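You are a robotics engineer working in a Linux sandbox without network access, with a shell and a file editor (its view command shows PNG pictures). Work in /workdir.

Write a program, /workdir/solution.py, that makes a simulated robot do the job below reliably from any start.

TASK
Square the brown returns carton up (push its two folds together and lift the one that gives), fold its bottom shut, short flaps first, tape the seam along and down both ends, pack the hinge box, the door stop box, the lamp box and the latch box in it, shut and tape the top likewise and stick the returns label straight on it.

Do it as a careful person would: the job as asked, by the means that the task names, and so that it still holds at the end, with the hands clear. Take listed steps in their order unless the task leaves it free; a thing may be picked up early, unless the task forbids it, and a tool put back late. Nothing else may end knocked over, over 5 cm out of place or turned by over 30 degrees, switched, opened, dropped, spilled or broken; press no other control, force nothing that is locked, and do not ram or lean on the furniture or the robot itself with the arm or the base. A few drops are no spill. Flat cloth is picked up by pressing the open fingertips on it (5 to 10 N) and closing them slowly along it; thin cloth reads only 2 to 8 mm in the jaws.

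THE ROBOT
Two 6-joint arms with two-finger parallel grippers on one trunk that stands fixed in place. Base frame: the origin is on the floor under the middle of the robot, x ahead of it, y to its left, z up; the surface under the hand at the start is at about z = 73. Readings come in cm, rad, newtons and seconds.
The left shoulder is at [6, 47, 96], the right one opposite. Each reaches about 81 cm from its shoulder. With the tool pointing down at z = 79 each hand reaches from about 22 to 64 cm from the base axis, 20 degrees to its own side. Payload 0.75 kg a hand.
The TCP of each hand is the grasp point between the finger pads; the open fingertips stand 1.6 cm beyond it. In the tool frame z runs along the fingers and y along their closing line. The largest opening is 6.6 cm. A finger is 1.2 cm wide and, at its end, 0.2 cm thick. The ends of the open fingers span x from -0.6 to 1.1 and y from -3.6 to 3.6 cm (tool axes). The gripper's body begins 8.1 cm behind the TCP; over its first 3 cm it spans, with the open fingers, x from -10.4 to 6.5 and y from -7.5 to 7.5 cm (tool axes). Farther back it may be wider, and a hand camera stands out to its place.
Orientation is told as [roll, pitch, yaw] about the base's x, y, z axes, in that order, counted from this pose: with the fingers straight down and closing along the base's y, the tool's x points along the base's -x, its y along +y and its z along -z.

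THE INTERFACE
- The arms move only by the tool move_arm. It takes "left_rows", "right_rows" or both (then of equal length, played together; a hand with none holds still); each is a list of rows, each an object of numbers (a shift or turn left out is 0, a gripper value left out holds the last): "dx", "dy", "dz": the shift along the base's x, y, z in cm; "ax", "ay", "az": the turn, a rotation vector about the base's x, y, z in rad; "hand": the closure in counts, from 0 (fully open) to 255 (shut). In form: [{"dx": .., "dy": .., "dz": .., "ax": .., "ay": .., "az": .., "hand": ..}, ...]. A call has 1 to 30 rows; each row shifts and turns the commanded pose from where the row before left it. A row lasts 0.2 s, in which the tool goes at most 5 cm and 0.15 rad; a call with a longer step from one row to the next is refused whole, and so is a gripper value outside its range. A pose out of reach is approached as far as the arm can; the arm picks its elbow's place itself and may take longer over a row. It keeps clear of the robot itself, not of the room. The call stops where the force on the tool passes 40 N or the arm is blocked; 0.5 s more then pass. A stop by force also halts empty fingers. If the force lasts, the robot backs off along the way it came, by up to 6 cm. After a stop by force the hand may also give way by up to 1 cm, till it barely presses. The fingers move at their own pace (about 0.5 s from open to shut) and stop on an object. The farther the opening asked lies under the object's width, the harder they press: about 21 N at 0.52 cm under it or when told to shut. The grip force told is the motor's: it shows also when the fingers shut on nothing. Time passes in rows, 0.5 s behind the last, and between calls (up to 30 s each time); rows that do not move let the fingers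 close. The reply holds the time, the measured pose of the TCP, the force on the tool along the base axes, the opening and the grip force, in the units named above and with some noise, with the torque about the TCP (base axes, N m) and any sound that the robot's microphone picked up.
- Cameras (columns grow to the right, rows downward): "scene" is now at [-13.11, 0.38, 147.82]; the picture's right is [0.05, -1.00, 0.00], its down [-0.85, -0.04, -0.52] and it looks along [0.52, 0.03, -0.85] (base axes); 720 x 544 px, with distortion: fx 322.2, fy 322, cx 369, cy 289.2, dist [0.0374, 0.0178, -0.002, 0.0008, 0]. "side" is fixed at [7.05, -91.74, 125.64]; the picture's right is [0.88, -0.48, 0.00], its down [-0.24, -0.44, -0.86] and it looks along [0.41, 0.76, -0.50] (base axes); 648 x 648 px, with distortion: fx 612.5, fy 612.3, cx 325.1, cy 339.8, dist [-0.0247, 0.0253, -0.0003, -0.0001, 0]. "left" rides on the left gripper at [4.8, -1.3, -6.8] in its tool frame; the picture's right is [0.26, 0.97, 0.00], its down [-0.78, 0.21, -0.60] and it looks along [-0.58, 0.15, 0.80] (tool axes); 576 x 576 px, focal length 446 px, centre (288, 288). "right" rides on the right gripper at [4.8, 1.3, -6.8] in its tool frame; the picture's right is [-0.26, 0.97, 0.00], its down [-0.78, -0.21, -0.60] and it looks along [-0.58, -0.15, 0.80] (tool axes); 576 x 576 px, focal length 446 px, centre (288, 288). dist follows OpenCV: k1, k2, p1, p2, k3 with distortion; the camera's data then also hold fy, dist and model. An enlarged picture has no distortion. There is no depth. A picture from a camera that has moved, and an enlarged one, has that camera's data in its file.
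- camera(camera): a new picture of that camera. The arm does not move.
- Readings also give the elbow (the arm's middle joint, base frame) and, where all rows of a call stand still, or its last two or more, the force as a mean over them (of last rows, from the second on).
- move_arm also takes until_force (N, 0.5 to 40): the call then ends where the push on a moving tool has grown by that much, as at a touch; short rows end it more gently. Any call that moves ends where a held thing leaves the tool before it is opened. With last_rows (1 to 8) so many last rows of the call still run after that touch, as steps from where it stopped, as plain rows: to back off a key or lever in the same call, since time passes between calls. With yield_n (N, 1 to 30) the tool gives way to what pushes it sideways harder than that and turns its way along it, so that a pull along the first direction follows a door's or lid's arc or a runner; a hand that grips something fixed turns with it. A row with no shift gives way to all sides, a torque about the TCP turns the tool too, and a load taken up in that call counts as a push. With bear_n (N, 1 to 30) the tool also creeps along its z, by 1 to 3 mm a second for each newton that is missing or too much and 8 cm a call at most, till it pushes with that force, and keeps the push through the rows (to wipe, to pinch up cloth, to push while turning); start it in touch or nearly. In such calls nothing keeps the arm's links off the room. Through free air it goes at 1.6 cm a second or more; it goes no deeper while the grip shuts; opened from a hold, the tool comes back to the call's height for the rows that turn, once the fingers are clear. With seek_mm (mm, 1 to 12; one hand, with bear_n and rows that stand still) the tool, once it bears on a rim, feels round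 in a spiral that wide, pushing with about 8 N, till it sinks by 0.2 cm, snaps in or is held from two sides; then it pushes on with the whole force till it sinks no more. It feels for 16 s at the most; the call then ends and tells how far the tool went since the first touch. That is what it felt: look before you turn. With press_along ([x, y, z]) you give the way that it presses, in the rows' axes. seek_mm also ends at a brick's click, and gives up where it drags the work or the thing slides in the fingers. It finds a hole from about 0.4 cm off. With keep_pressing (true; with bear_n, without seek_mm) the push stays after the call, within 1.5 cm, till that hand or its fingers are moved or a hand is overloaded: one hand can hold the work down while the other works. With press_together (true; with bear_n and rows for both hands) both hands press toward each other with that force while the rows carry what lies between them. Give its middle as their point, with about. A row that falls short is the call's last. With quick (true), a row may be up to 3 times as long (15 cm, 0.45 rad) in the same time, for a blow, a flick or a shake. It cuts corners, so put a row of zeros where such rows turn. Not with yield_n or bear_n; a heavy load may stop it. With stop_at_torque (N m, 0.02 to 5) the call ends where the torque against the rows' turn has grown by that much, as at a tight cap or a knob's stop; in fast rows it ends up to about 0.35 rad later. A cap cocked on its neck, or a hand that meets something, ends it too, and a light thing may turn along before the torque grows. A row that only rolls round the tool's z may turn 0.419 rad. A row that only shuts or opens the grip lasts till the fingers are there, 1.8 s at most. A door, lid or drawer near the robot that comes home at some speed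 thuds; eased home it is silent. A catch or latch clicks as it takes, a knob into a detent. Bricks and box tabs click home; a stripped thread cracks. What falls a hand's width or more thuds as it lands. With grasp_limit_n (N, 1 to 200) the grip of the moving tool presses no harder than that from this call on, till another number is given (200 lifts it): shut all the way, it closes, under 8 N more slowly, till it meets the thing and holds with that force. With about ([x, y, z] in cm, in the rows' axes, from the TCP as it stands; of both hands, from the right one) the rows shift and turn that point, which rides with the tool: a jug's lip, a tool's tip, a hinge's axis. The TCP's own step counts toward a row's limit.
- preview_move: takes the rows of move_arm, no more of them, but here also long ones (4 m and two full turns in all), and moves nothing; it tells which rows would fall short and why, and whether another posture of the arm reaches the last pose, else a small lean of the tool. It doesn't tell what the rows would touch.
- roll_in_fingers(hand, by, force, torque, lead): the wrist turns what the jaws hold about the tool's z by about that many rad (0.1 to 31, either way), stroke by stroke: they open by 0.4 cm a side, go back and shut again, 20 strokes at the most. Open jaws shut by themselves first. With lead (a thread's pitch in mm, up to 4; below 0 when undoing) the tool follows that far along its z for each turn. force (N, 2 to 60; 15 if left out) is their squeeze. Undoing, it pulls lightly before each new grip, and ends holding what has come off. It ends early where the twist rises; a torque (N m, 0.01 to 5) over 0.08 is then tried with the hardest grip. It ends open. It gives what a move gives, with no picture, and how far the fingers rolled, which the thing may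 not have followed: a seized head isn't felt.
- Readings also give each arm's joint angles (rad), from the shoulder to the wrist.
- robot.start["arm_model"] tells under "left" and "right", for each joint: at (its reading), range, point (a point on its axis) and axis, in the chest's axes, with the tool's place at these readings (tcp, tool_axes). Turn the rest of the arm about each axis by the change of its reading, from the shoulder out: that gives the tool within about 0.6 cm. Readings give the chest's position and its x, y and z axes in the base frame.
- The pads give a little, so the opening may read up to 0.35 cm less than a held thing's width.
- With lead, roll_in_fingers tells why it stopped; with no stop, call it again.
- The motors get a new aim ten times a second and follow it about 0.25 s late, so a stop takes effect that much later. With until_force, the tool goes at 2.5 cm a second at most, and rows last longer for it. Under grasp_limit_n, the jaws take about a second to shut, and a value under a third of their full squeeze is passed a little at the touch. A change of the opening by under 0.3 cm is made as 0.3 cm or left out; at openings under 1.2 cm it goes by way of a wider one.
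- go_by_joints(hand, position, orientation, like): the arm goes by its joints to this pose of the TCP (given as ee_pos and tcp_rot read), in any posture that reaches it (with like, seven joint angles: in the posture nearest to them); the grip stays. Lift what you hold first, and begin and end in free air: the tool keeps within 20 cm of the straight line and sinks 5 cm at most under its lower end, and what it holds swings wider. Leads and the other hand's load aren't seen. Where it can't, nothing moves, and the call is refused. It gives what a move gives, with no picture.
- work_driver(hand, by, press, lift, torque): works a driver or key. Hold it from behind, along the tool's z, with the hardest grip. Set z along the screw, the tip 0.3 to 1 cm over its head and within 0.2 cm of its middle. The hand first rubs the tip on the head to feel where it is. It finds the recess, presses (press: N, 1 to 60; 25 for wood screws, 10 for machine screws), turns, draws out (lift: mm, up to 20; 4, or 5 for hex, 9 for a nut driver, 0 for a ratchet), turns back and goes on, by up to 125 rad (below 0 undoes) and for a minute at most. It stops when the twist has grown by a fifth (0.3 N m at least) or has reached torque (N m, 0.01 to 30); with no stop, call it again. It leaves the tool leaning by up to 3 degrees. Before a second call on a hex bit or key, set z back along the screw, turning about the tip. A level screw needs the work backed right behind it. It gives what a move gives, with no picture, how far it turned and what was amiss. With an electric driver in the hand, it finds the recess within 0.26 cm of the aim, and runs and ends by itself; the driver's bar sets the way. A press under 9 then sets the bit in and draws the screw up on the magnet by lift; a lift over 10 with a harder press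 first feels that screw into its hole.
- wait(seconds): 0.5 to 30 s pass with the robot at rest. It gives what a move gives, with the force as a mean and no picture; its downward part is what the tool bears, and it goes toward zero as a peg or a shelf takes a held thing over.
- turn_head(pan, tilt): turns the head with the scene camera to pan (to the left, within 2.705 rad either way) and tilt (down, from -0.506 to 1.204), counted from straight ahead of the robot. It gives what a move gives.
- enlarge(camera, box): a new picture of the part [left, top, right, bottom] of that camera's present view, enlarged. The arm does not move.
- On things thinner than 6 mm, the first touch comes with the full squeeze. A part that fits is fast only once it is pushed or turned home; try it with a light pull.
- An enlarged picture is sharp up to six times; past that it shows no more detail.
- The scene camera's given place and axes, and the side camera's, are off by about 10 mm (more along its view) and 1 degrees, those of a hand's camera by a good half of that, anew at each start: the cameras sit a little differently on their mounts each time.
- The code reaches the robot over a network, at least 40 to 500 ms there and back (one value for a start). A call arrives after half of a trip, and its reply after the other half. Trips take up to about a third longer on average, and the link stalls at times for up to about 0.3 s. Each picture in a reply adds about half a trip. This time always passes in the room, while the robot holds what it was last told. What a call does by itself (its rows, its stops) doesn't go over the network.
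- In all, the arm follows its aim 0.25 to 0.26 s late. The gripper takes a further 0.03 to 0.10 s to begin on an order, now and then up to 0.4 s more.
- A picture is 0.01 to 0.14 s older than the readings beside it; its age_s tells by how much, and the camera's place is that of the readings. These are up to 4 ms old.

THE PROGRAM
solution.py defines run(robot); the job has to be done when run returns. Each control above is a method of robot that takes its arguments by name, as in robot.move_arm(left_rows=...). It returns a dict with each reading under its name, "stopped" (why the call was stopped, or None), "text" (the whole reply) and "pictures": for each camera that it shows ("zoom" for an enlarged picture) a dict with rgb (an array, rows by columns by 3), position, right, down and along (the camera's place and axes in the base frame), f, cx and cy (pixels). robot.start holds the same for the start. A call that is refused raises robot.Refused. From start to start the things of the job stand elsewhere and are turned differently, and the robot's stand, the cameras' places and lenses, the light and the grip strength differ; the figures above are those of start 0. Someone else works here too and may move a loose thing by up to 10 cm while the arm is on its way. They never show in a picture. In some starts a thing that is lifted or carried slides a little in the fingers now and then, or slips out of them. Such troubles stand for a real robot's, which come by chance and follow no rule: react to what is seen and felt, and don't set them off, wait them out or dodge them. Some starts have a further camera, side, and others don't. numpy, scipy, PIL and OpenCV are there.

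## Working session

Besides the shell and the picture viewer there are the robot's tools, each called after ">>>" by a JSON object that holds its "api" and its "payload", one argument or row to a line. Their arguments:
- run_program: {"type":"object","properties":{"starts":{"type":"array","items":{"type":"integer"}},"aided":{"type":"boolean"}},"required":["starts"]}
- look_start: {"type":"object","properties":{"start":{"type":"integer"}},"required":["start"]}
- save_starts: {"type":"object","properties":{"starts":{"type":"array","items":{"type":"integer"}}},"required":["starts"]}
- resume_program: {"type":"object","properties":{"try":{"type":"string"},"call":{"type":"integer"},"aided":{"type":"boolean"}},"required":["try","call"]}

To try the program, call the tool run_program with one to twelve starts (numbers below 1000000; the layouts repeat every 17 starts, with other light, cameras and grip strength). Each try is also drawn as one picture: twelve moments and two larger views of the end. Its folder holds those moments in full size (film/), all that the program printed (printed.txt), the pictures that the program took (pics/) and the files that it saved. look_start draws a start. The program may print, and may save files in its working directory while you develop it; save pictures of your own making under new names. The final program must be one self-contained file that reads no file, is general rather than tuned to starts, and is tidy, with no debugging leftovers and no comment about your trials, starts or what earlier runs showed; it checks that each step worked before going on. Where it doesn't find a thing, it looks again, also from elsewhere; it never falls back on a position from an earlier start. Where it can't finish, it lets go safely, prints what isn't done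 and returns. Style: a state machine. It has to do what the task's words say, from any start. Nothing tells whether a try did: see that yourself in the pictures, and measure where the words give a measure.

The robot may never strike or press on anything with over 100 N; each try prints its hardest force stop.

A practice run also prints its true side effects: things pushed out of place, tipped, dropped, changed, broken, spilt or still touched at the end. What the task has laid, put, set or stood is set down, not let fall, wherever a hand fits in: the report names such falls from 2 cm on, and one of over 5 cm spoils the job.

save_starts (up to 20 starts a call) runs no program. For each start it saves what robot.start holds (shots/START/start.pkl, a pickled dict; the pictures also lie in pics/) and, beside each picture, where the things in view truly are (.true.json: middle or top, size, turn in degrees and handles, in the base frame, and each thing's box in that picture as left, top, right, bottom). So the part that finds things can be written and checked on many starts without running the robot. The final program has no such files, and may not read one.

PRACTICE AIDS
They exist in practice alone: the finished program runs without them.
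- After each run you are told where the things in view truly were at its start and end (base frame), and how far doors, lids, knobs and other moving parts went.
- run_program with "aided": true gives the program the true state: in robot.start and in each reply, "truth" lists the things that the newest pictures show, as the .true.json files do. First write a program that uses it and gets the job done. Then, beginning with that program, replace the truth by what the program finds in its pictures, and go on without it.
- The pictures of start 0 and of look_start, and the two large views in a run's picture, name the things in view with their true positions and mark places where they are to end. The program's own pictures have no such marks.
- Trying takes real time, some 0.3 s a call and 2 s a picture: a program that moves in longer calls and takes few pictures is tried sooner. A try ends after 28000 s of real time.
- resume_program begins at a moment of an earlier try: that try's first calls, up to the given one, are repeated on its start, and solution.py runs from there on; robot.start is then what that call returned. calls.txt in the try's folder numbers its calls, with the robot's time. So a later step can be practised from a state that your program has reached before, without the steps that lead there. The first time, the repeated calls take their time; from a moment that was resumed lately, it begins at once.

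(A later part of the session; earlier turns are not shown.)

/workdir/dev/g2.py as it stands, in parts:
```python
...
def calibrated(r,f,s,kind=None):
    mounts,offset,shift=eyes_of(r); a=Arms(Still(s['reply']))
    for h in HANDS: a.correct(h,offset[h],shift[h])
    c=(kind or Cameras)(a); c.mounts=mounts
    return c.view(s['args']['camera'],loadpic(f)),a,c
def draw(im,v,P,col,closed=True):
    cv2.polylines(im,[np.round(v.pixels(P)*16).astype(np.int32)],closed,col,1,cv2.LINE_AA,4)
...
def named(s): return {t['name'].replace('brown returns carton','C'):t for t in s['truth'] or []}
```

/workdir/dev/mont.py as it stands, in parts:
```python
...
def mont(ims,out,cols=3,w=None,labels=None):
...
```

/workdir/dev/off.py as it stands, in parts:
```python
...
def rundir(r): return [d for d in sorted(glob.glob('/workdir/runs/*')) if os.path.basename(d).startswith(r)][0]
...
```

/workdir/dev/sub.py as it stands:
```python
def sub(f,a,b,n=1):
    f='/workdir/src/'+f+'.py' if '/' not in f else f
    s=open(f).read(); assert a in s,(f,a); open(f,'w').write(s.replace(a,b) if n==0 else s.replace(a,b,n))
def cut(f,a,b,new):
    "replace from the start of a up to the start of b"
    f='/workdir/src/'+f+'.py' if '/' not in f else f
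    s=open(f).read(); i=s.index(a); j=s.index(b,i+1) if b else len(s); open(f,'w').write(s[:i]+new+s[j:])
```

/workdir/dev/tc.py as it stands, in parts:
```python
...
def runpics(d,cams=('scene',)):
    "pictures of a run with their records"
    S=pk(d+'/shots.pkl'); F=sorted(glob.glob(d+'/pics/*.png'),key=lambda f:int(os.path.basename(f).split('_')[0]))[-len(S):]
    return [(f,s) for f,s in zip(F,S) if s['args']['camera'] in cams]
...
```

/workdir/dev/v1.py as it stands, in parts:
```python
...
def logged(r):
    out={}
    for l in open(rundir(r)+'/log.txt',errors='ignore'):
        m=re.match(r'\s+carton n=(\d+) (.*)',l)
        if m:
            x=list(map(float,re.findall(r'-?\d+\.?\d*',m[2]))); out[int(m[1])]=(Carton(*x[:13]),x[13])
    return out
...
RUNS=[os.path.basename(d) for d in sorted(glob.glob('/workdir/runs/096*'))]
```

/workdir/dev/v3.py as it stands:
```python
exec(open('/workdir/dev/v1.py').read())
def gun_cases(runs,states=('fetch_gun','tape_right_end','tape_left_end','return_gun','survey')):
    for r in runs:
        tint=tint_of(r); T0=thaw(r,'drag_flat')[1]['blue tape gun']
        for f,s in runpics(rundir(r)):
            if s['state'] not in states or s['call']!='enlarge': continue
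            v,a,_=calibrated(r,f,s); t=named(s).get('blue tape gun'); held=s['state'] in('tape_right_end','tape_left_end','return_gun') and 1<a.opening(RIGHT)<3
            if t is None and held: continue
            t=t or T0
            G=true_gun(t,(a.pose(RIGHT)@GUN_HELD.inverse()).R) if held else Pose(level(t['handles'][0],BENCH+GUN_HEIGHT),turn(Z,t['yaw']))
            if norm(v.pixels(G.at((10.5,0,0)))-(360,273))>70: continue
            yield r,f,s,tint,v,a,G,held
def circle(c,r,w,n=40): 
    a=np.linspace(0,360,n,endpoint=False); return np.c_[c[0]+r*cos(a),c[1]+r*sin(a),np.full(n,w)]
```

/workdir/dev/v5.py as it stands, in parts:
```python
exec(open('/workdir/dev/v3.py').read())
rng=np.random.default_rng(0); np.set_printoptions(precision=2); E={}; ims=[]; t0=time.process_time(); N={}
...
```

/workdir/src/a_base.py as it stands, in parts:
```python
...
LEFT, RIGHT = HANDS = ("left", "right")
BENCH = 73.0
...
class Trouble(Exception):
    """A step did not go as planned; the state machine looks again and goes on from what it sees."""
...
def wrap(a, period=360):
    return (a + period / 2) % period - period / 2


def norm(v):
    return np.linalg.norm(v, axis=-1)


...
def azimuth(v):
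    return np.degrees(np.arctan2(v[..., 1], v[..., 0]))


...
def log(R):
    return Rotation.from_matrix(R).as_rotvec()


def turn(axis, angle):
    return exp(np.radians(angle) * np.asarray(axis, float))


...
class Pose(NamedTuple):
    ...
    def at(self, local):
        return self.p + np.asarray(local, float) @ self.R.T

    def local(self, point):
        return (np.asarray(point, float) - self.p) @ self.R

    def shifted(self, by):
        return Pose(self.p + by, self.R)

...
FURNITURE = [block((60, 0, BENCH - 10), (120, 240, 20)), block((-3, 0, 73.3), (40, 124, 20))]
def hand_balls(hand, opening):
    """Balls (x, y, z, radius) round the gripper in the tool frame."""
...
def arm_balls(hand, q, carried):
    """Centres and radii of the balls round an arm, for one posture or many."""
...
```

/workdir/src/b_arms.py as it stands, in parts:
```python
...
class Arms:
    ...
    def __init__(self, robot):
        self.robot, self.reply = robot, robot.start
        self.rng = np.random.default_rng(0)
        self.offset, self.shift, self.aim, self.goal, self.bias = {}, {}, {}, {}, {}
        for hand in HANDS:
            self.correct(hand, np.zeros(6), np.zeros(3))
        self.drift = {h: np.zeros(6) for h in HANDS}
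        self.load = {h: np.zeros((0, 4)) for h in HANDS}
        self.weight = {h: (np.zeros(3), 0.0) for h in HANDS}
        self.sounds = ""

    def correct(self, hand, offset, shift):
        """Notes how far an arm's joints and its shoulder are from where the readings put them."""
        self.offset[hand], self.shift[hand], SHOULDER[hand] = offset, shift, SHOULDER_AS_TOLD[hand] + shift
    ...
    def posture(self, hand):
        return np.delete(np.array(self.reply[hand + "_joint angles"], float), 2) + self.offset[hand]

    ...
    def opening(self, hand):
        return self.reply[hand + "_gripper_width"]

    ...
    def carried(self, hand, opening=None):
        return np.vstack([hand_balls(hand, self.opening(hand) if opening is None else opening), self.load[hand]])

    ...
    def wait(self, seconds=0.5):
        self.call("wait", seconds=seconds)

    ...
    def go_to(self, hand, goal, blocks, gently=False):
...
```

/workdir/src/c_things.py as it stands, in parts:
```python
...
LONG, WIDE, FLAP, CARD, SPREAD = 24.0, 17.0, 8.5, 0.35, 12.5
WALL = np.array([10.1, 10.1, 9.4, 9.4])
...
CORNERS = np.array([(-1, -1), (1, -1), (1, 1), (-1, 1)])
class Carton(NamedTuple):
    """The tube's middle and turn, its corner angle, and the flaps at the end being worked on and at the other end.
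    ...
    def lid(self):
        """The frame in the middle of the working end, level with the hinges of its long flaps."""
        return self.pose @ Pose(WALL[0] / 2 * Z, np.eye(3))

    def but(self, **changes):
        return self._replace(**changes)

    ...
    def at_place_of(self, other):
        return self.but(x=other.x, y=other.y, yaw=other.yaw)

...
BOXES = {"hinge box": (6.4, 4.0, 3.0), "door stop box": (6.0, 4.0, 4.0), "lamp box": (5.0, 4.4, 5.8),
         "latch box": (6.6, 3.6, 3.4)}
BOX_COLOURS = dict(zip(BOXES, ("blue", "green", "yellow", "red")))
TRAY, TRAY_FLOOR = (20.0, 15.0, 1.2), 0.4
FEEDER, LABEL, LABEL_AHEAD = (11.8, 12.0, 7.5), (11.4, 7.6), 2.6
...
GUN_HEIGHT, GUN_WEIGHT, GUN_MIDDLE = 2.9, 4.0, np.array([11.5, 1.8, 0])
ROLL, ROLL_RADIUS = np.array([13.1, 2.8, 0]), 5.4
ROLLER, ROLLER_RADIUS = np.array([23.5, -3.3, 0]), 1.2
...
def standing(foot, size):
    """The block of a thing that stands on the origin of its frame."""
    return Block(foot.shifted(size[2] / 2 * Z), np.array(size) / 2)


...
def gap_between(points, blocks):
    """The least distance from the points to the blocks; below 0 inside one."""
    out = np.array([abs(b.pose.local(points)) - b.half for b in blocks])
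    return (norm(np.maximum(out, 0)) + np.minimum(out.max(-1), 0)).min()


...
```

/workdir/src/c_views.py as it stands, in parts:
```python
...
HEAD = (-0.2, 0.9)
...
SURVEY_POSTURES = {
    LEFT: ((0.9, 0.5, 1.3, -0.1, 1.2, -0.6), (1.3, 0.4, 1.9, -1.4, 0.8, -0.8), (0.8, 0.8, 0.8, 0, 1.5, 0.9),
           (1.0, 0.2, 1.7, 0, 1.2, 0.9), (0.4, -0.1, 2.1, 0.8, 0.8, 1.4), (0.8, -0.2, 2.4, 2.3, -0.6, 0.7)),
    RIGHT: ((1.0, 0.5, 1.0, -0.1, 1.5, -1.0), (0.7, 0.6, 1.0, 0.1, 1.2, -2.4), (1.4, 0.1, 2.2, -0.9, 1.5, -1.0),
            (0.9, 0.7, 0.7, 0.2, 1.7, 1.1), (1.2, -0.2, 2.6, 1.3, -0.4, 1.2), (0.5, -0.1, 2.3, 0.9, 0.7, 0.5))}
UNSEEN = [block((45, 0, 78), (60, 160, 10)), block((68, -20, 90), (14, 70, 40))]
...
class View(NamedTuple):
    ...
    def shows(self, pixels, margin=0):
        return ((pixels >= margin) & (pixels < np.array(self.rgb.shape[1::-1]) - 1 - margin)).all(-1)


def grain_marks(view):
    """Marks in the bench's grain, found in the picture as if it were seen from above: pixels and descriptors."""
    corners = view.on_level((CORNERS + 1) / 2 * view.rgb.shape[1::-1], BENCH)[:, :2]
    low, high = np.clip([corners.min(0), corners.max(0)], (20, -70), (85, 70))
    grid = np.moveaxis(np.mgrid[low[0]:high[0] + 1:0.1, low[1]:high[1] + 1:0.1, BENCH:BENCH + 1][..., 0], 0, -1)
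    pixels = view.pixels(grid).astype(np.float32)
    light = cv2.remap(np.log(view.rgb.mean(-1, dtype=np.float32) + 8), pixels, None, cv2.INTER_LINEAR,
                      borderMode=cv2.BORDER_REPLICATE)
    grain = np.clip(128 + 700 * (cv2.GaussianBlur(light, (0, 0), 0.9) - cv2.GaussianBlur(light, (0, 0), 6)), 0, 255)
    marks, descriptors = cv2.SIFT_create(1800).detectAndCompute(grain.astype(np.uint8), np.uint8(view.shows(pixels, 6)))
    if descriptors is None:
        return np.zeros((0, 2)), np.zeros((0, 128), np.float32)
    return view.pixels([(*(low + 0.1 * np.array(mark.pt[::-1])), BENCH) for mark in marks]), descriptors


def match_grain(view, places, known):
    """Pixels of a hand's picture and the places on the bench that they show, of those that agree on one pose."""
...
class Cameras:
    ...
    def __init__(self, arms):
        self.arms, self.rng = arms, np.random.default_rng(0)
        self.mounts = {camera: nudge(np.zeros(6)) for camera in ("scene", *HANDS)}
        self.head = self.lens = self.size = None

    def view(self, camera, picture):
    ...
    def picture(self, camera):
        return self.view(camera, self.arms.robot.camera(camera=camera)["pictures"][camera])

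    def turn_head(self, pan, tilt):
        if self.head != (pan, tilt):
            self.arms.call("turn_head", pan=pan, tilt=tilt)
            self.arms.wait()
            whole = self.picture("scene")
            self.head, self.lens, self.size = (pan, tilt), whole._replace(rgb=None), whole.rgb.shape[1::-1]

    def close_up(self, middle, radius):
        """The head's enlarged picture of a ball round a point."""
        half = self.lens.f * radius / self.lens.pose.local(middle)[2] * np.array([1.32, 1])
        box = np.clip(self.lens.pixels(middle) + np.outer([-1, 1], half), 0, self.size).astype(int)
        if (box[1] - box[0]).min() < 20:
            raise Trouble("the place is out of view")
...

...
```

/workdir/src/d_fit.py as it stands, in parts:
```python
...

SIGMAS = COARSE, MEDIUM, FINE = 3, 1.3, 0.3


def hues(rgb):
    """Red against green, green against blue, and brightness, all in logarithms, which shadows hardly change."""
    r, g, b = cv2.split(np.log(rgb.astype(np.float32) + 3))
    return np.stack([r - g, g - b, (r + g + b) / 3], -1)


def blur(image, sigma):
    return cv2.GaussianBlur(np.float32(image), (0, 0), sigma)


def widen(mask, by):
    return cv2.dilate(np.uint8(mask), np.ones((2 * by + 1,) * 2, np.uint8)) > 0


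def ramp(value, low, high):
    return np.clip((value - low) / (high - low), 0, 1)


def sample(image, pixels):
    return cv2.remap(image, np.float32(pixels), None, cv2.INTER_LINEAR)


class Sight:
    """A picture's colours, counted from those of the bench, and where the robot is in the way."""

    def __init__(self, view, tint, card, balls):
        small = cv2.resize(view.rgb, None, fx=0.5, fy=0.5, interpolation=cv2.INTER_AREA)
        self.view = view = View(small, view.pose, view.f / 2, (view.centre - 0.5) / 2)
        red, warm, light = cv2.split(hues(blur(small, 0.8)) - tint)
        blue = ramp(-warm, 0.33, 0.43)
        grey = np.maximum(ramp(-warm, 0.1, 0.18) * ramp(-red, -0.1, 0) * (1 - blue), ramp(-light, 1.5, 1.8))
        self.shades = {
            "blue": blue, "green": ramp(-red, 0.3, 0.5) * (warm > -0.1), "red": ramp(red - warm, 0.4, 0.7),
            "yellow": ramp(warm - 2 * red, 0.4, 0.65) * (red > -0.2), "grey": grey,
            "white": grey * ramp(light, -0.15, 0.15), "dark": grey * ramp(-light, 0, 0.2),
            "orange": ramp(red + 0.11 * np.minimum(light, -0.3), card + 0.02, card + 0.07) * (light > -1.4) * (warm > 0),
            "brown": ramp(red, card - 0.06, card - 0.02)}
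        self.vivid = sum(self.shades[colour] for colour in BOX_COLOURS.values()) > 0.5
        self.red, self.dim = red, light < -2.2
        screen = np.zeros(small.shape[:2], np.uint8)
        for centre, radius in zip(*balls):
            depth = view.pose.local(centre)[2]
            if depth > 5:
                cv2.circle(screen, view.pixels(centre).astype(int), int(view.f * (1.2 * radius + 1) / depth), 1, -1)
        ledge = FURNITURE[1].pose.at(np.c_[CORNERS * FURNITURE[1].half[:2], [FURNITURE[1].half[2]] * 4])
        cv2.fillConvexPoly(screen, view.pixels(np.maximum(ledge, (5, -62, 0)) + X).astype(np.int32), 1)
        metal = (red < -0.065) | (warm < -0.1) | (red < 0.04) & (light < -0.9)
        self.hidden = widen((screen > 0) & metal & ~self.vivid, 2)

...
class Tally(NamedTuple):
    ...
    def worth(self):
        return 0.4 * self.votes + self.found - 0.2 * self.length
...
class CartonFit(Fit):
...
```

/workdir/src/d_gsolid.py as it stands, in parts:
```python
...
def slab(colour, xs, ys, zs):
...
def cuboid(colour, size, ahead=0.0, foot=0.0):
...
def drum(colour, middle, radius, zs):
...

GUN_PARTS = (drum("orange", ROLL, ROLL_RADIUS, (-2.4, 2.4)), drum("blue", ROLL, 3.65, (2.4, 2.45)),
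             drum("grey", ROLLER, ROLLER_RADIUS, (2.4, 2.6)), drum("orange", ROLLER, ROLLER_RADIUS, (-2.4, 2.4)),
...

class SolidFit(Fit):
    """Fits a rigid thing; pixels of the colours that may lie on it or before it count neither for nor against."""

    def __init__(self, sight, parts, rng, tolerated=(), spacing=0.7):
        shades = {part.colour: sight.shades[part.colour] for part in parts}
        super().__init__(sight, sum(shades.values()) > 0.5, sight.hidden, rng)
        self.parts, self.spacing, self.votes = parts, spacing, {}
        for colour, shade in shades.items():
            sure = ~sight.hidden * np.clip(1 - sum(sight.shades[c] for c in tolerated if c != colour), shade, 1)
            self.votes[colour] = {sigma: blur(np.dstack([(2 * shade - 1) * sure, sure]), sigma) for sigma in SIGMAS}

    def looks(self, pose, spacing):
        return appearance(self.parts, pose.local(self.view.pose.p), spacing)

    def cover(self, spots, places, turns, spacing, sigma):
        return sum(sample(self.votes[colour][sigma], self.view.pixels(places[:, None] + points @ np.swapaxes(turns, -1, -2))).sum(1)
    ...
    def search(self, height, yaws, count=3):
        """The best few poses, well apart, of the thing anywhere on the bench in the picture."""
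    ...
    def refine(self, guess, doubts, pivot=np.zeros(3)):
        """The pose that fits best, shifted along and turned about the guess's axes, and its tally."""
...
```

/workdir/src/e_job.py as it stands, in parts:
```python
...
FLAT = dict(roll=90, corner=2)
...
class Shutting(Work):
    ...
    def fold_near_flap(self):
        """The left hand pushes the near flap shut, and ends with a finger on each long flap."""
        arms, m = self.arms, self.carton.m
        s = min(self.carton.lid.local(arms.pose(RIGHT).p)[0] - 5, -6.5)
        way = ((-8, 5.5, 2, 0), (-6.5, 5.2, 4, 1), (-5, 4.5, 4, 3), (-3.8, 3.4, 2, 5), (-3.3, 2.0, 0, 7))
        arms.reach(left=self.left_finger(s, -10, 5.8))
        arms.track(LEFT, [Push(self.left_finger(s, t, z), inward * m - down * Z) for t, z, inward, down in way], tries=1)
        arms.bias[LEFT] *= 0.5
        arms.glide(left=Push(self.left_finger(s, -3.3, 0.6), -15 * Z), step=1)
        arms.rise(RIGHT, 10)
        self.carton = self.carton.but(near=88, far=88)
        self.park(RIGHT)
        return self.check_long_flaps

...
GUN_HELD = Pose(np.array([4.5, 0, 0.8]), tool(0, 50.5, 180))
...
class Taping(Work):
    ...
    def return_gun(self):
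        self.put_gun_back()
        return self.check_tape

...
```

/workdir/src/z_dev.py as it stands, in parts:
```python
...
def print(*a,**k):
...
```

View /workdir/v/a.png

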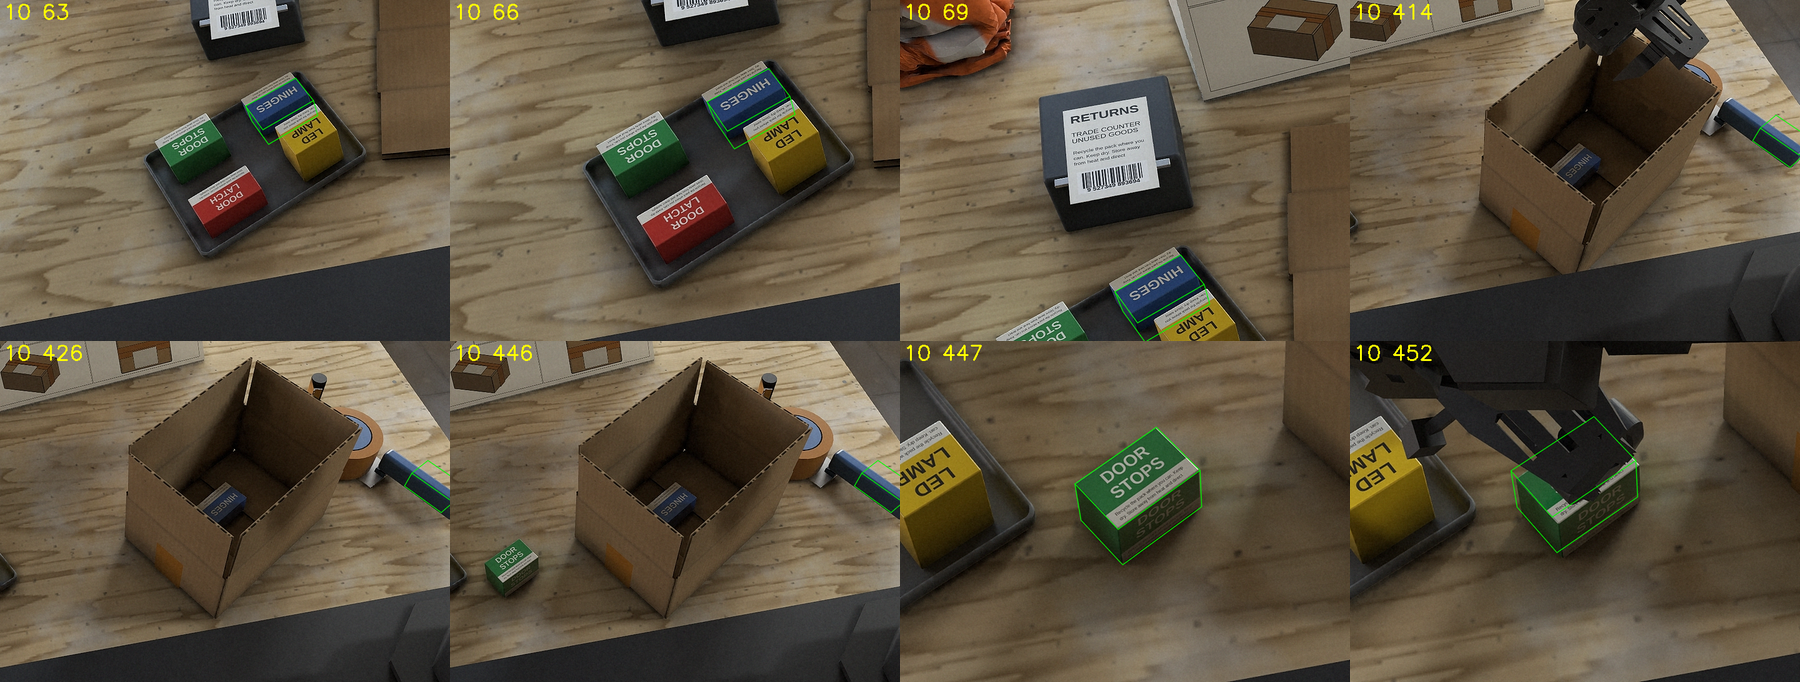

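```bash
cd /workdir; python3 - <<'E'
exec(open('/workdir/dev/sub.py').read())
sub('d_fit','''"green": ramp(-red, 0.3, 0.5) * (warm > -0.1), "red": ramp(red - warm, 0.4, 0.7),
            "yellow": ramp(warm - 2 * red, 0.4, 0.65) * (red > -0.2), "grey": grey,''','''"green": lime * (red < -0.12), "yellow": lime * (red > -0.12), "grey": grey,
            "red": ramp(red - warm, 0.3, 0.55),''')
sub('d_fit','blue = ramp(-warm, 0.33, 0.43)','blue, lime = ramp(-warm, 0.33, 0.43), ramp(warm - 2 * red, 0.35, 0.6)')
sub('d_fit','''        ledge = FURNITURE[1].pose.at(np.c_[CORNERS * FURNITURE[1].half[:2], [FURNITURE[1].half[2]] * 4])
        cv2.fillConvexPoly(screen, view.pixels(np.maximum(ledge, (5, -62, 0)) + X).astype(np.int32), 1)
''','''        if view.pose.local(LEDGE)[:, 2].min() > 5:
            cv2.fillConvexPoly(screen, view.pixels(LEDGE).astype(np.int32), 1)
''')
sub('d_fit','SIGMAS = COARSE, MEDIUM, FINE = 3, 1.3, 0.3\n','SIGMAS = COARSE, MEDIUM, FINE = 3, 1.3, 0.3\nLEDGE = np.c_[(12, 0) + CORNERS * (6, 62), [83.3] * 4]\n')
sub('d_fit','''def hues(rgb):
    """Red against green, green against blue, and brightness, all in logarithms, which shadows hardly change."""
    r, g, b = cv2.split(np.log(rgb.astype(np.float32) + 3))
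    return np.stack([r - g, g - b, (r + g + b) / 3], -1)


def blur(image, sigma):
    return cv2.GaussianBlur(np.float32(image), (0, 0), sigma)


''','')
sub('d_fit','''def sample(image, pixels):
    return cv2.remap(image, np.float32(pixels), None, cv2.INTER_LINEAR)


''','')
sub('d_fit','self.red, self.dim = red, light < -2.2','self.hues, self.dim = np.dstack([red, warm, light]), light < -2.2')
sub('c_views','def grain_marks(view):','''def hues(rgb):
    """Red against green, green against blue, and brightness, all in logarithms, which shadows hardly change."""
    r, g, b = cv2.split(np.log(np.float32(rgb) + 3))
    return np.stack([r - g, g - b, (r + g + b) / 3], -1)


def blur(image, sigma):
    return cv2.GaussianBlur(np.float32(image), (0, 0), sigma)


def sample(image, pixels):
    return cv2.remap(image, np.float32(pixels), None, cv2.INTER_LINEAR)


def bench_tint(views):
    """The hues of the bench's well-lit wood, as a camera renders them."""
    grid, seen = np.moveaxis(np.mgrid[30:75, -55:55, BENCH:BENCH + 1][..., 0], 0, -1), []
    for view in views:
        pixels = view.pixels(grid)
        seen.append(sample(hues(blur(view.rgb, 2)), pixels)[view.shows(pixels)])
    seen = np.concatenate(seen)
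    wood = seen[(seen[:, 0] > 0.04) & (seen[:, 0] < 0.3) & (seen[:, 1] > 0.12)]
    if len(wood) < 100:
        raise Trouble("the bench is not in view")
    return np.median(wood[wood[:, 2] >= np.median(wood[:, 2])], 0)


def grain_marks(view):''')
sub('c_views','''    light = cv2.remap(np.log(view.rgb.mean(-1, dtype=np.float32) + 8), pixels, None, cv2.INTER_LINEAR,
                      borderMode=cv2.BORDER_REPLICATE)
    grain = np.clip(128 + 700 * (cv2.GaussianBlur(light, (0, 0), 0.9) - cv2.GaussianBlur(light, (0, 0), 6)), 0, 255)
''','''    light = cv2.remap(np.log(view.rgb.mean(-1, dtype=np.float32) + 8), pixels, None, cv2.INTER_LINEAR,
                      borderMode=cv2.BORDER_REPLICATE)
    grain = np.clip(128 + 700 * (blur(light, 0.9) - blur(light, 6)), 0, 255)
''')
sub('c_views','self.head = self.lens = self.size = None','self.head = self.lens = self.size = None\n        self.tints = {}')
sub('c_views','''        for hand in HANDS:
            for q in SURVEY_POSTURES[hand]:
                arms.go_to(hand, np.array(q, float), UNSEEN)
                arms.wait()
                view = self.picture(hand)
                matches = match_grain(view, places, known)
                if matches:
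                    sightings.append((hand, arms.posture(hand), view._replace(rgb=None), *matches))
''','''        self.tints["scene"] = bench_tint(tiles)
        for hand in HANDS:
            views = []
            for q in SURVEY_POSTURES[hand]:
                arms.go_to(hand, np.array(q, float), UNSEEN)
                arms.wait()
                views.append(self.picture(hand))
                matches = match_grain(views[-1], places, known)
                if matches:
                    sightings.append((hand, arms.posture(hand), views[-1], *matches))
            self.tints[hand] = bench_tint(views)
''')
sub('d_gsolid','''class SolidFit(Fit):
    """Fits a rigid thing; pixels of the colours that may lie on it or before it count neither for nor against."""

    def __init__(self, sight, parts, rng, tolerated=(), spacing=0.7):
        shades = {part.colour: sight.shades[part.colour] for part in parts}
        super().__init__(sight, sum(shades.values()) > 0.5, sight.hidden, rng)
        self.parts, self.spacing, self.votes = parts, spacing, {}
''','''class SolidFit(Fit):
    def __init__(self, sight, solid, rng):
        (self.parts, tolerated, self.spacing), self.votes = solid, {}
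        shades = {part.colour: sight.shades[part.colour] for part in self.parts}
        super().__init__(sight, sum(shades.values()) > 0.5, sight.hidden, rng)
''')
s=open('/workdir/src/d_gsolid.py').read()
a,b=s.index('GUN_PARTS ='),s.index('class SolidFit')
s=s[:a]+'''class Solid(NamedTuple):
    """A rigid thing's parts, the colours that may lie on it or before it, and how finely it is sampled."""
    parts: list
    tolerated: tuple
    spacing: float

    @property
    def corners(self):
        return np.array([(*point, z) for part in self.parts for point in part.rim for z in (part.low, part.high)])


def box_solid(name, size):
    """A box; one that is not tipped over has a white band along one side of its top."""
    band = slab("white", (-size[0] / 2, size[0] / 2), (-size[1] / 2, -0.22 * size[1]), (size[2], size[2] + 0.02))
    return Solid([cuboid(BOX_COLOURS[name], size)] + [band] * (size == BOXES[name]), ("grey", *BOX_COLOURS.values()), 0.5)


GUN_SOLID = Solid([drum("orange", ROLL, ROLL_RADIUS, (-2.4, 2.4)), drum("blue", ROLL, 3.65, (2.4, 2.45)),
                   drum("grey", ROLLER, ROLLER_RADIUS, (2.4, 2.6)), drum("orange", ROLLER, ROLLER_RADIUS, (-2.4, 2.4)),
                   slab("blue", (-5.7, 7.1), (-0.8, 0.8), (-1.7, 1.55))], ("white",), 0.7)
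LABEL_SOLID = Solid([cuboid("white", (*LABEL, 0.05), 0, -0.05)], ("grey",), 0.6)
FEEDER_SOLID = Solid(LABEL_SOLID.parts + [cuboid("dark", FEEDER, LABEL_AHEAD, -0.05 - FEEDER[2])], ("grey", "blue"), 0.7)
TRAY_SOLID = Solid([cuboid("grey", TRAY)], tuple(BOX_COLOURS.values()), 1.0)
FLAT_SOLID = Solid([cuboid("brown", (LONG + WIDE, WALL[0] + 2 * FLAP, 2 * CARD))], (), 1.3)
HEAP_SOLID = Solid([cuboid("brown", (LONG, WIDE, 14))], ("orange", "white"), 1.5)


'''+s[b:]
open('/workdir/src/d_gsolid.py','w').write(s)
E
cat > src/d_look.py <<'E'


# ---------------------------------------------------------------- the eyes

GLANCES = (HEAD, (-0.65, 0.95), (0.35, 0.95))
ON_BENCH, PLAIN = (1, 1, 0, 0, 0, 6), 0.33
HALF_TURN, FULL_TURN = range(-180, 0, 15), range(-180, 180, 15)


class Eyes(Cameras):
    """Finds the things of the job in the pictures."""

    def __init__(self, arms):
        super().__init__(arms)
        self.card, self.overviews = 0.11, {}

    def sight(self, camera, middle=None, radius=None, loads=True):
        view = self.picture(camera) if camera in HANDS else self.close_up(middle, radius)
        balls = [arm_balls(hand, self.arms.posture(hand), self.arms.carried(hand) if loads else
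                           hand_balls(hand, self.arms.opening(hand))) for hand in HANDS]
        return Sight(view, self.tints[camera], self.card, [np.concatenate(part) for part in zip(*balls)])

    def overview(self, glance):
        """Pictures of the whole bench, or of one end of it, which serve till something has moved."""
        self.turn_head(*glance)
        now = self.arms.reply["t"]
        if now not in self.overviews:
            ys = (-52, -15, 22) if glance == HEAD else (-65, -30) if glance[0] < 0 else (15, 50)
            self.overviews = {now: [self.sight("scene", (45, y, BENCH), 29) for y in ys]}
        return self.overviews[now]

    def examine(self, solid, guess, doubts=ON_BENCH, camera="scene", pivot=None):
        """A close look at a thing where it is thought to be: its pose and its tally."""
        low, high = solid.corners.min(0), solid.corners.max(0)
        sight = self.sight(camera, guess.at((low + high) / 2), norm(high - low) / 2 + 3, loads=False)
        return SolidFit(sight, solid, self.rng).refine(guess, doubts, (low + high) / 2 if pivot is None else pivot)

    def candidates(self, solids, height, yaws):
        """Where a thing may be, the likelier places first: from the head, turned three ways, and from the hands."""
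        for glance in (*GLANCES, None):
            sights = self.overview(glance) if glance else [self.sight(hand) for hand in HANDS]
            found = []
            for solid, sight in itertools.product(solids, sights):
                fit = SolidFit(sight, solid, self.rng)
                found += [(*fit.refine(pose, ON_BENCH, solid.corners.mean(0)), solid) for pose in fit.search(height, yaws)]
            found.sort(key=lambda f: -f[1].worth[0])
            yield from [(pose, solid) for pose, tally, solid in found if tally.quality > 0.15][:4]

    def find(self, name, solids, height, yaws, near=None, plausible=lambda pose: True):
        """Looks for a thing where it was, and then everywhere; gives its pose and the shape that it has."""
        try:
            for guess, solid in itertools.chain([(near, solids[0])] * (near is not None), self.candidates(solids, height, yaws)):
                if plausible(guess):
                    pose, tally = self.examine(solid, guess)
                    if tally.quality > (PLAIN if guess is not near or norm(pose.p - near.p) < 0.5 else 0.6):
                        return pose, solid
        finally:
            self.turn_head(*HEAD)
        raise Trouble(f"the {name} is nowhere to be seen")

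    def gun(self, near=None):
        return self.find("tape gun", [GUN_SOLID], BENCH + GUN_HEIGHT, FULL_TURN, near)[0]

    def held_gun(self, guess, droop):
        """The gun in the fingers, between whose pads it may have slid and turned."""
        pose, tally = self.examine(GUN_SOLID, guess, (0.12 * droop, 0.25, 0.12 * droop, 1.5, droop, 2.5), pivot=GUN_HELD.p)
        if tally.quality < 0.2 and tally.area[0] > 60:
            raise Trouble("the tape gun does not sit in the fingers as it should")
        return pose if tally.quality > PLAIN and tally.area[0] > 45 else guess

    def label(self, near=None):
        return self.find("label", [FEEDER_SOLID], BENCH + FEEDER[2], FULL_TURN, near)[0]

    def loose_label(self, guess, doubts=(1.5, 1.5, 0, 0, 0, 6)):
        """The label where it lies or is held, or None if it is not about there."""
        pose, tally = self.examine(LABEL_SOLID, guess, doubts)
        return pose if tally.quality > 0.25 and tally.votes[0] > 12 else None

    def tray(self, near, boxes):
        """The tray; when it is first looked for, the boxes stand in it."""
        def plausible(pose):
            return near is not None or all(gap_between(box.pose.p, [standing(pose, TRAY)]) < 3 for box in boxes)

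        return self.find("tray", [TRAY_SOLID], BENCH, HALF_TURN, near, plausible)[0]

    def box(self, name, near, tray, elsewhere):
        """A box on the bench or in the tray, but not in the blocks of other things; it may have tipped over."""
        a, b, c = size = BOXES[name] if near is None else tuple(2 * near.half)
        sizes = [size] + ([] if near is None else [(max(a, c), min(a, c), b), (max(b, c), min(b, c), a)])
        foot = None if near is None else near.pose.shifted(-near.half[2] * Z)
        solids = [box_solid(name, size) for size in sizes]
        foot, solid = self.find(name, solids, BENCH + TRAY_FLOOR, FULL_TURN, foot,
                                lambda pose: gap_between(pose.p + 2 * Z, elsewhere) > 1)
        in_tray = tray is None or gap_between(foot.p + 0.5 * Z, [standing(tray, TRAY)]) < 0
        ray = foot.p - self.lens.pose.p
        foot = foot.shifted(ray / ray[2] * (BENCH + TRAY_FLOOR * in_tray - foot.p[2]))
        return standing(foot, sizes[[s is solid for s in solids].index(True)])

    def box_below(self, hand, name, box):
        """The box as a hand's camera sees it from close above, or None if it is not about there."""
        size = tuple(2 * box.half)
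        foot, tally = self.examine(box_solid(name, size), box.pose.shifted(-box.half[2] * Z), camera=hand)
        return standing(foot, size) if tally.quality > 0.25 else None

    def contents(self, carton):
        """The boxes that the right hand's camera sees in the open carton."""
        sight = self.sight(RIGHT)
        grid = np.moveaxis(np.mgrid[-11.5:12:0.5, -8:8.5:0.5, -2:-1][..., 0], 0, -1)
        pixels = sight.view.pixels(carton.pose.at(grid))
        return [name for name, colour in BOX_COLOURS.items() if sample(sight.shades[colour], pixels).sum() / 4 > 3]

    def fit_carton(self, sight, guess, place=2.0, yaw=5.0, corner=2.0, roll=0.0, flaps=8.0):
        flaps *= guess.corner > 18 or abs(guess.roll) < 45
        short = flaps * (min(guess.near, guess.far) < 35)
        doubts = np.array([place, place, yaw, roll, corner, flaps, flaps, short, short, 0, 0, 0, 0])
        return CartonFit(sight, self.rng).refine(guess, doubts)

    def carton(self, guess, **doubts):
        sight = self.sight("scene", guess.pose.p, 24)
        fits = [self.fit_carton(sight, guess, **doubts) for _ in range(2)]
        carton, tally = max(fits, key=lambda fit: fit[1].worth[0])
        if tally.quality < PLAIN:
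            raise Trouble("the carton does not stand as it should")
        return carton

    def find_flat_carton(self):
        """Finds the flat carton, and notes the hue of its card."""
        pose = self.find("carton", [FLAT_SOLID], BENCH, HALF_TURN)[0]
        sight = self.sight("scene", pose.p, 27)
        grid = np.moveaxis(np.mgrid[-16:17, -10:11, 0:1][..., 0], 0, -1)
        self.card = float(np.median(sample(sight.hues[..., 0], sight.view.pixels(pose.at(grid)))))
        return self.carton(Carton(*pose.p[:2], wrap(azimuth(pose.R[:, 0]) + 90, 180) - 90, **FLAT))

    def carton_anyhow(self, guess):
        """The carton wherever it has got to, also if it has fallen over or sprung open."""
        def best(sight, guesses):
            fits = [self.fit_carton(sight, c, 4, 15, 10, 0, 25) for c in guesses]
            return max(fits, key=lambda fit: fit[1].worth[0])

        rolled = [guess.but(roll=roll) for roll in (0, 90, -90, 180)]
        sprung = [guess.but(near=a, far=b, left=c, right=c) for a, b, c in ((0, 0, 0), (0, 0, 50), (0, 55, 90), (55, 55, 90))]
        shapes = rolled + [c.but(roll=0) for c in sprung] + [sprung[0].but(roll=90, corner=a) for a in (2, 15)]
        carton, tally = best(self.sight("scene", guess.pose.p, 27), shapes)
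        for pose, _ in self.candidates([HEAP_SOLID], BENCH, HALF_TURN) if tally.quality < 0.5 else ():
            place = Carton(*pose.p[:2], wrap(azimuth(pose.R[:, 0]) + 60, 180) - 60)
            turned = place.but(yaw=wrap(place.yaw + 150, 180) - 60)
            carton, tally = best(self.sight("scene", pose.p + 7 * Z, 27), [c.at_place_of(p) for c in shapes for p in (place, turned)])
            if tally.quality > 0.45:
                break
        self.turn_head(*HEAD)
        if tally.quality < 0.45:
            raise Trouble("the carton is nowhere to be seen")
        return carton

    def tape_shows(self, sight, carton, stations):
        """How far the colour at each station (s, z) of the seam differs from that of the card on both sides of it."""
        across = np.array([-1.5, -0.8, 0.8, 1.5, -6, -5, -4, 4, 5, 6])
        points = carton.lid.at([[(s, t, z) for t in across] for s, z in stations])
        seen = sample(blur(sight.hues, 1), sight.view.pixels(points))
        return norm((np.median(seen[:, :4], 1) - np.median(seen[:, 4:], 1)) * (1, 0.4, 0.1))

    def taped_end(self, carton):
        return self.tape_shows(self.sight(RIGHT), carton, [(LONG / 2 + CARD, z) for z in (-1, -3, -5)]).min() > 0.045

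    def taped_seam(self, carton):
        stations = [(-LONG / 2 - CARD, z) for z in (-1, -3, -5)] + [(s, CARD) for s in range(-11, 12, 2)]
        return self.tape_shows(self.sight("scene", carton.pose.p, 20), carton, stations).min() > 0.045
E
cat > dev/v6.py <<'E'
exec(open('/workdir/dev/v3.py').read())
np.set_printoptions(precision=2)
def replay(r,f,s,cache={}):
    "eyes whose every picture is this one"
    if r not in cache:
        P=[(f_,s_) for f_,s_ in runpics(rundir(r),('scene','left','right')) if s_['state']=='survey']
        cache[r]={c:bench_tint([calibrated(r,f_,s_)[0] for f_,s_ in P if s_['args']['camera']==c and (c!='scene' or s_['call']=='enlarge')][:8]) for c in('scene','left','right')}
    v,a,e=calibrated(r,f,s,Eyes); e.tints=cache[r]; e.close_up=lambda *a:v; e.picture=lambda c:v; e.turn_head=lambda *a:0; e.lens=v; a.reply['t']=0
    return v,a,e
E
cat > /tmp/a.py <<'E'
exec(open('/workdir/dev/v6.py').read())
E={}; ims=[]
for r in RUNS:
    L=logged(r); last=None
    for f,s in runpics(rundir(r),('scene','right')):
        if s['n'] in L: last=L[s['n']][0]
        if s['state'] in('check_tape','check_long_flaps') and (s['n'] in L or s['args']['camera']=='right'):
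            v,a,e=replay(r,f,s); c=last
            if s['args']['camera']=='right': d=e.tape_shows(e.sight(RIGHT),c,[(LONG/2+CARD,z) for z in(-1,-3,-5)])
            else: d=e.tape_shows(e.sight('scene'),c,[(-LONG/2-CARD,z) for z in(-1,-3,-5)]+[(x,CARD) for x in range(-11,12,2)])
            if s['state']=='check_tape' or s['n']%4==0: print(r[9:],s['n'],s['state'][6:10],*(d*100).astype(int))
        if s['call']!='enlarge' or s['state'] not in('survey','pack') or s['n']<30: continue
        T_=named(s)
        for n in BOXES:
            t=T_.get(n)
            if t is None or t['centre'][1]<-15: continue
            v,a,e=replay(r,f,s)
            if norm(v.pixels(t['centre'])-(360,273))>(40 if s['state']!='survey' else 200) or s['state']=='survey' and s['n']%3: continue
            F=SolidFit(e.sight('scene'),box_solid(n,BOXES[n]),e.rng); G=Pose(np.array(t['centre'])-BOXES[n][2]/2*Z,turn(Z,t['yaw']))
            o,T=max((F.refine(g,ON_BENCH) for g in F.search(G.p[2],FULL_TURN)),key=lambda b:b[1].worth)
            er=np.array([*(o.p-G.p)[:2],wrap(azimuth(o.R[:,0])-t['yaw'],180),T.quality,T.votes[0]/T.area[0]]); E.setdefault(n,[]).append(er)
            if max(abs(er[:3])/[.4,.4,3])>1 or T.quality<.4:
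                print(r[9:],s['n'],s['state'],n,er); im=v.rgb.copy(); p,st_,_=F.looks(o,.7)
                for q,d in zip(p,st_): draw(im,v,o.at([q-d/2,q+d/2]),(0,255,0),False)
                ims.append(im)
for n in E: print(n,len(E[n]),*np.percentile(E[n],[0,50,100],axis=0))
if ims: mont(ims[:8],'/workdir/v/a.png',4,450)
E
python3 /tmp/a.py
```

```text
10 310 tape 30 30 27 23 22 21 20 19 18 18 16 15 13 12 11
10 313 tape 33 34 35
10 710 tape 29 29 30 22 22 21 20 20 20 19 18 17 15 14 13
10 713 tape 0 36 35
11 376 long 8 1 11 2 9 18 10 0 1 0 16 14 13 12 12
11 576 long 3 4 9 7 16 20 8 0 1 0 16 14 13 12 12
11 640 long 2 5 9 8 15 19 8 0 1 0 16 15 13 12 12
12 424 long 1 11 6 9 16 18 8 0 1 0 18 17 16 15 14
13 440 long 7 3 11 8 13 6 2 1 0 0 0 0 0 0 0
13 636 long 5 5 6 15 11 1 0 0 0 0 0 0 0 0 0
13 705 tape 29 29 25 22 20 20 19 17 17 16 14 13 11 10 9
13 708 tape 32 31 31
13 1071 tape 25 24 23 21 20 21 21 20 19 18 17 16 14 13 13
13 1074 tape 33 31 31
4 368 long 3 4 7 7 8 9 0 0 0 0 0 0 0 0 0
4 443 tape 31 31 29 22 20 19 18 18 16 15 13 12 10 9 8
4 446 tape 32 0 34
4 817 tape 31 30 30 24 22 21 21 21 20 18 17 15 14 13 12
4 820 tape 33 34 34
5 298 tape 29 28 15 22 21 21 21 20 19 17 15 13 12 11 9
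5 301 tape 1 1 35
5 474 pack lamp box [-0.07 -0.26  0.35  0.38  0.41]
7 66 survey hinge box [-1.15 -0.11  0.2   0.55  0.81]
9 339 tape 29 23 0 22 20 19 19 19 20 19 17 15 13 11 10
9 342 tape 2 3 35
9 533 pack latch box [-0.15 -0.09  0.15  0.24  0.26]
9 710 tape 28 22 1 24 23 21 21 21 22 22 22 20 19 18 16
9 713 tape 4 35 35
hinge box 15 [-1.15 -0.33 -0.24  0.55  0.71] [-0.06 -0.11  0.2   0.74  0.83] [0.12 0.05 0.87 0.88 0.98]
door stop box 15 [-0.23 -0.31 -0.01  0.48  0.52] [-0.08 -0.05  0.34  0.76  0.84] [0.14 0.12 0.87 0.9  0.99]
lamp box 15 [-0.3  -0.26 -0.66  0.38  0.41] [-0.04 -0.08  0.26  0.66  0.72] [0.12 0.11 1.04 0.83 0.89]
latch box 14 [-0.23 -0.24 -0.16  0.24  0.26] [-0.03  0.01  0.24  0.76  0.83] [0.11 0.13 0.77 0.89 0.97]
```

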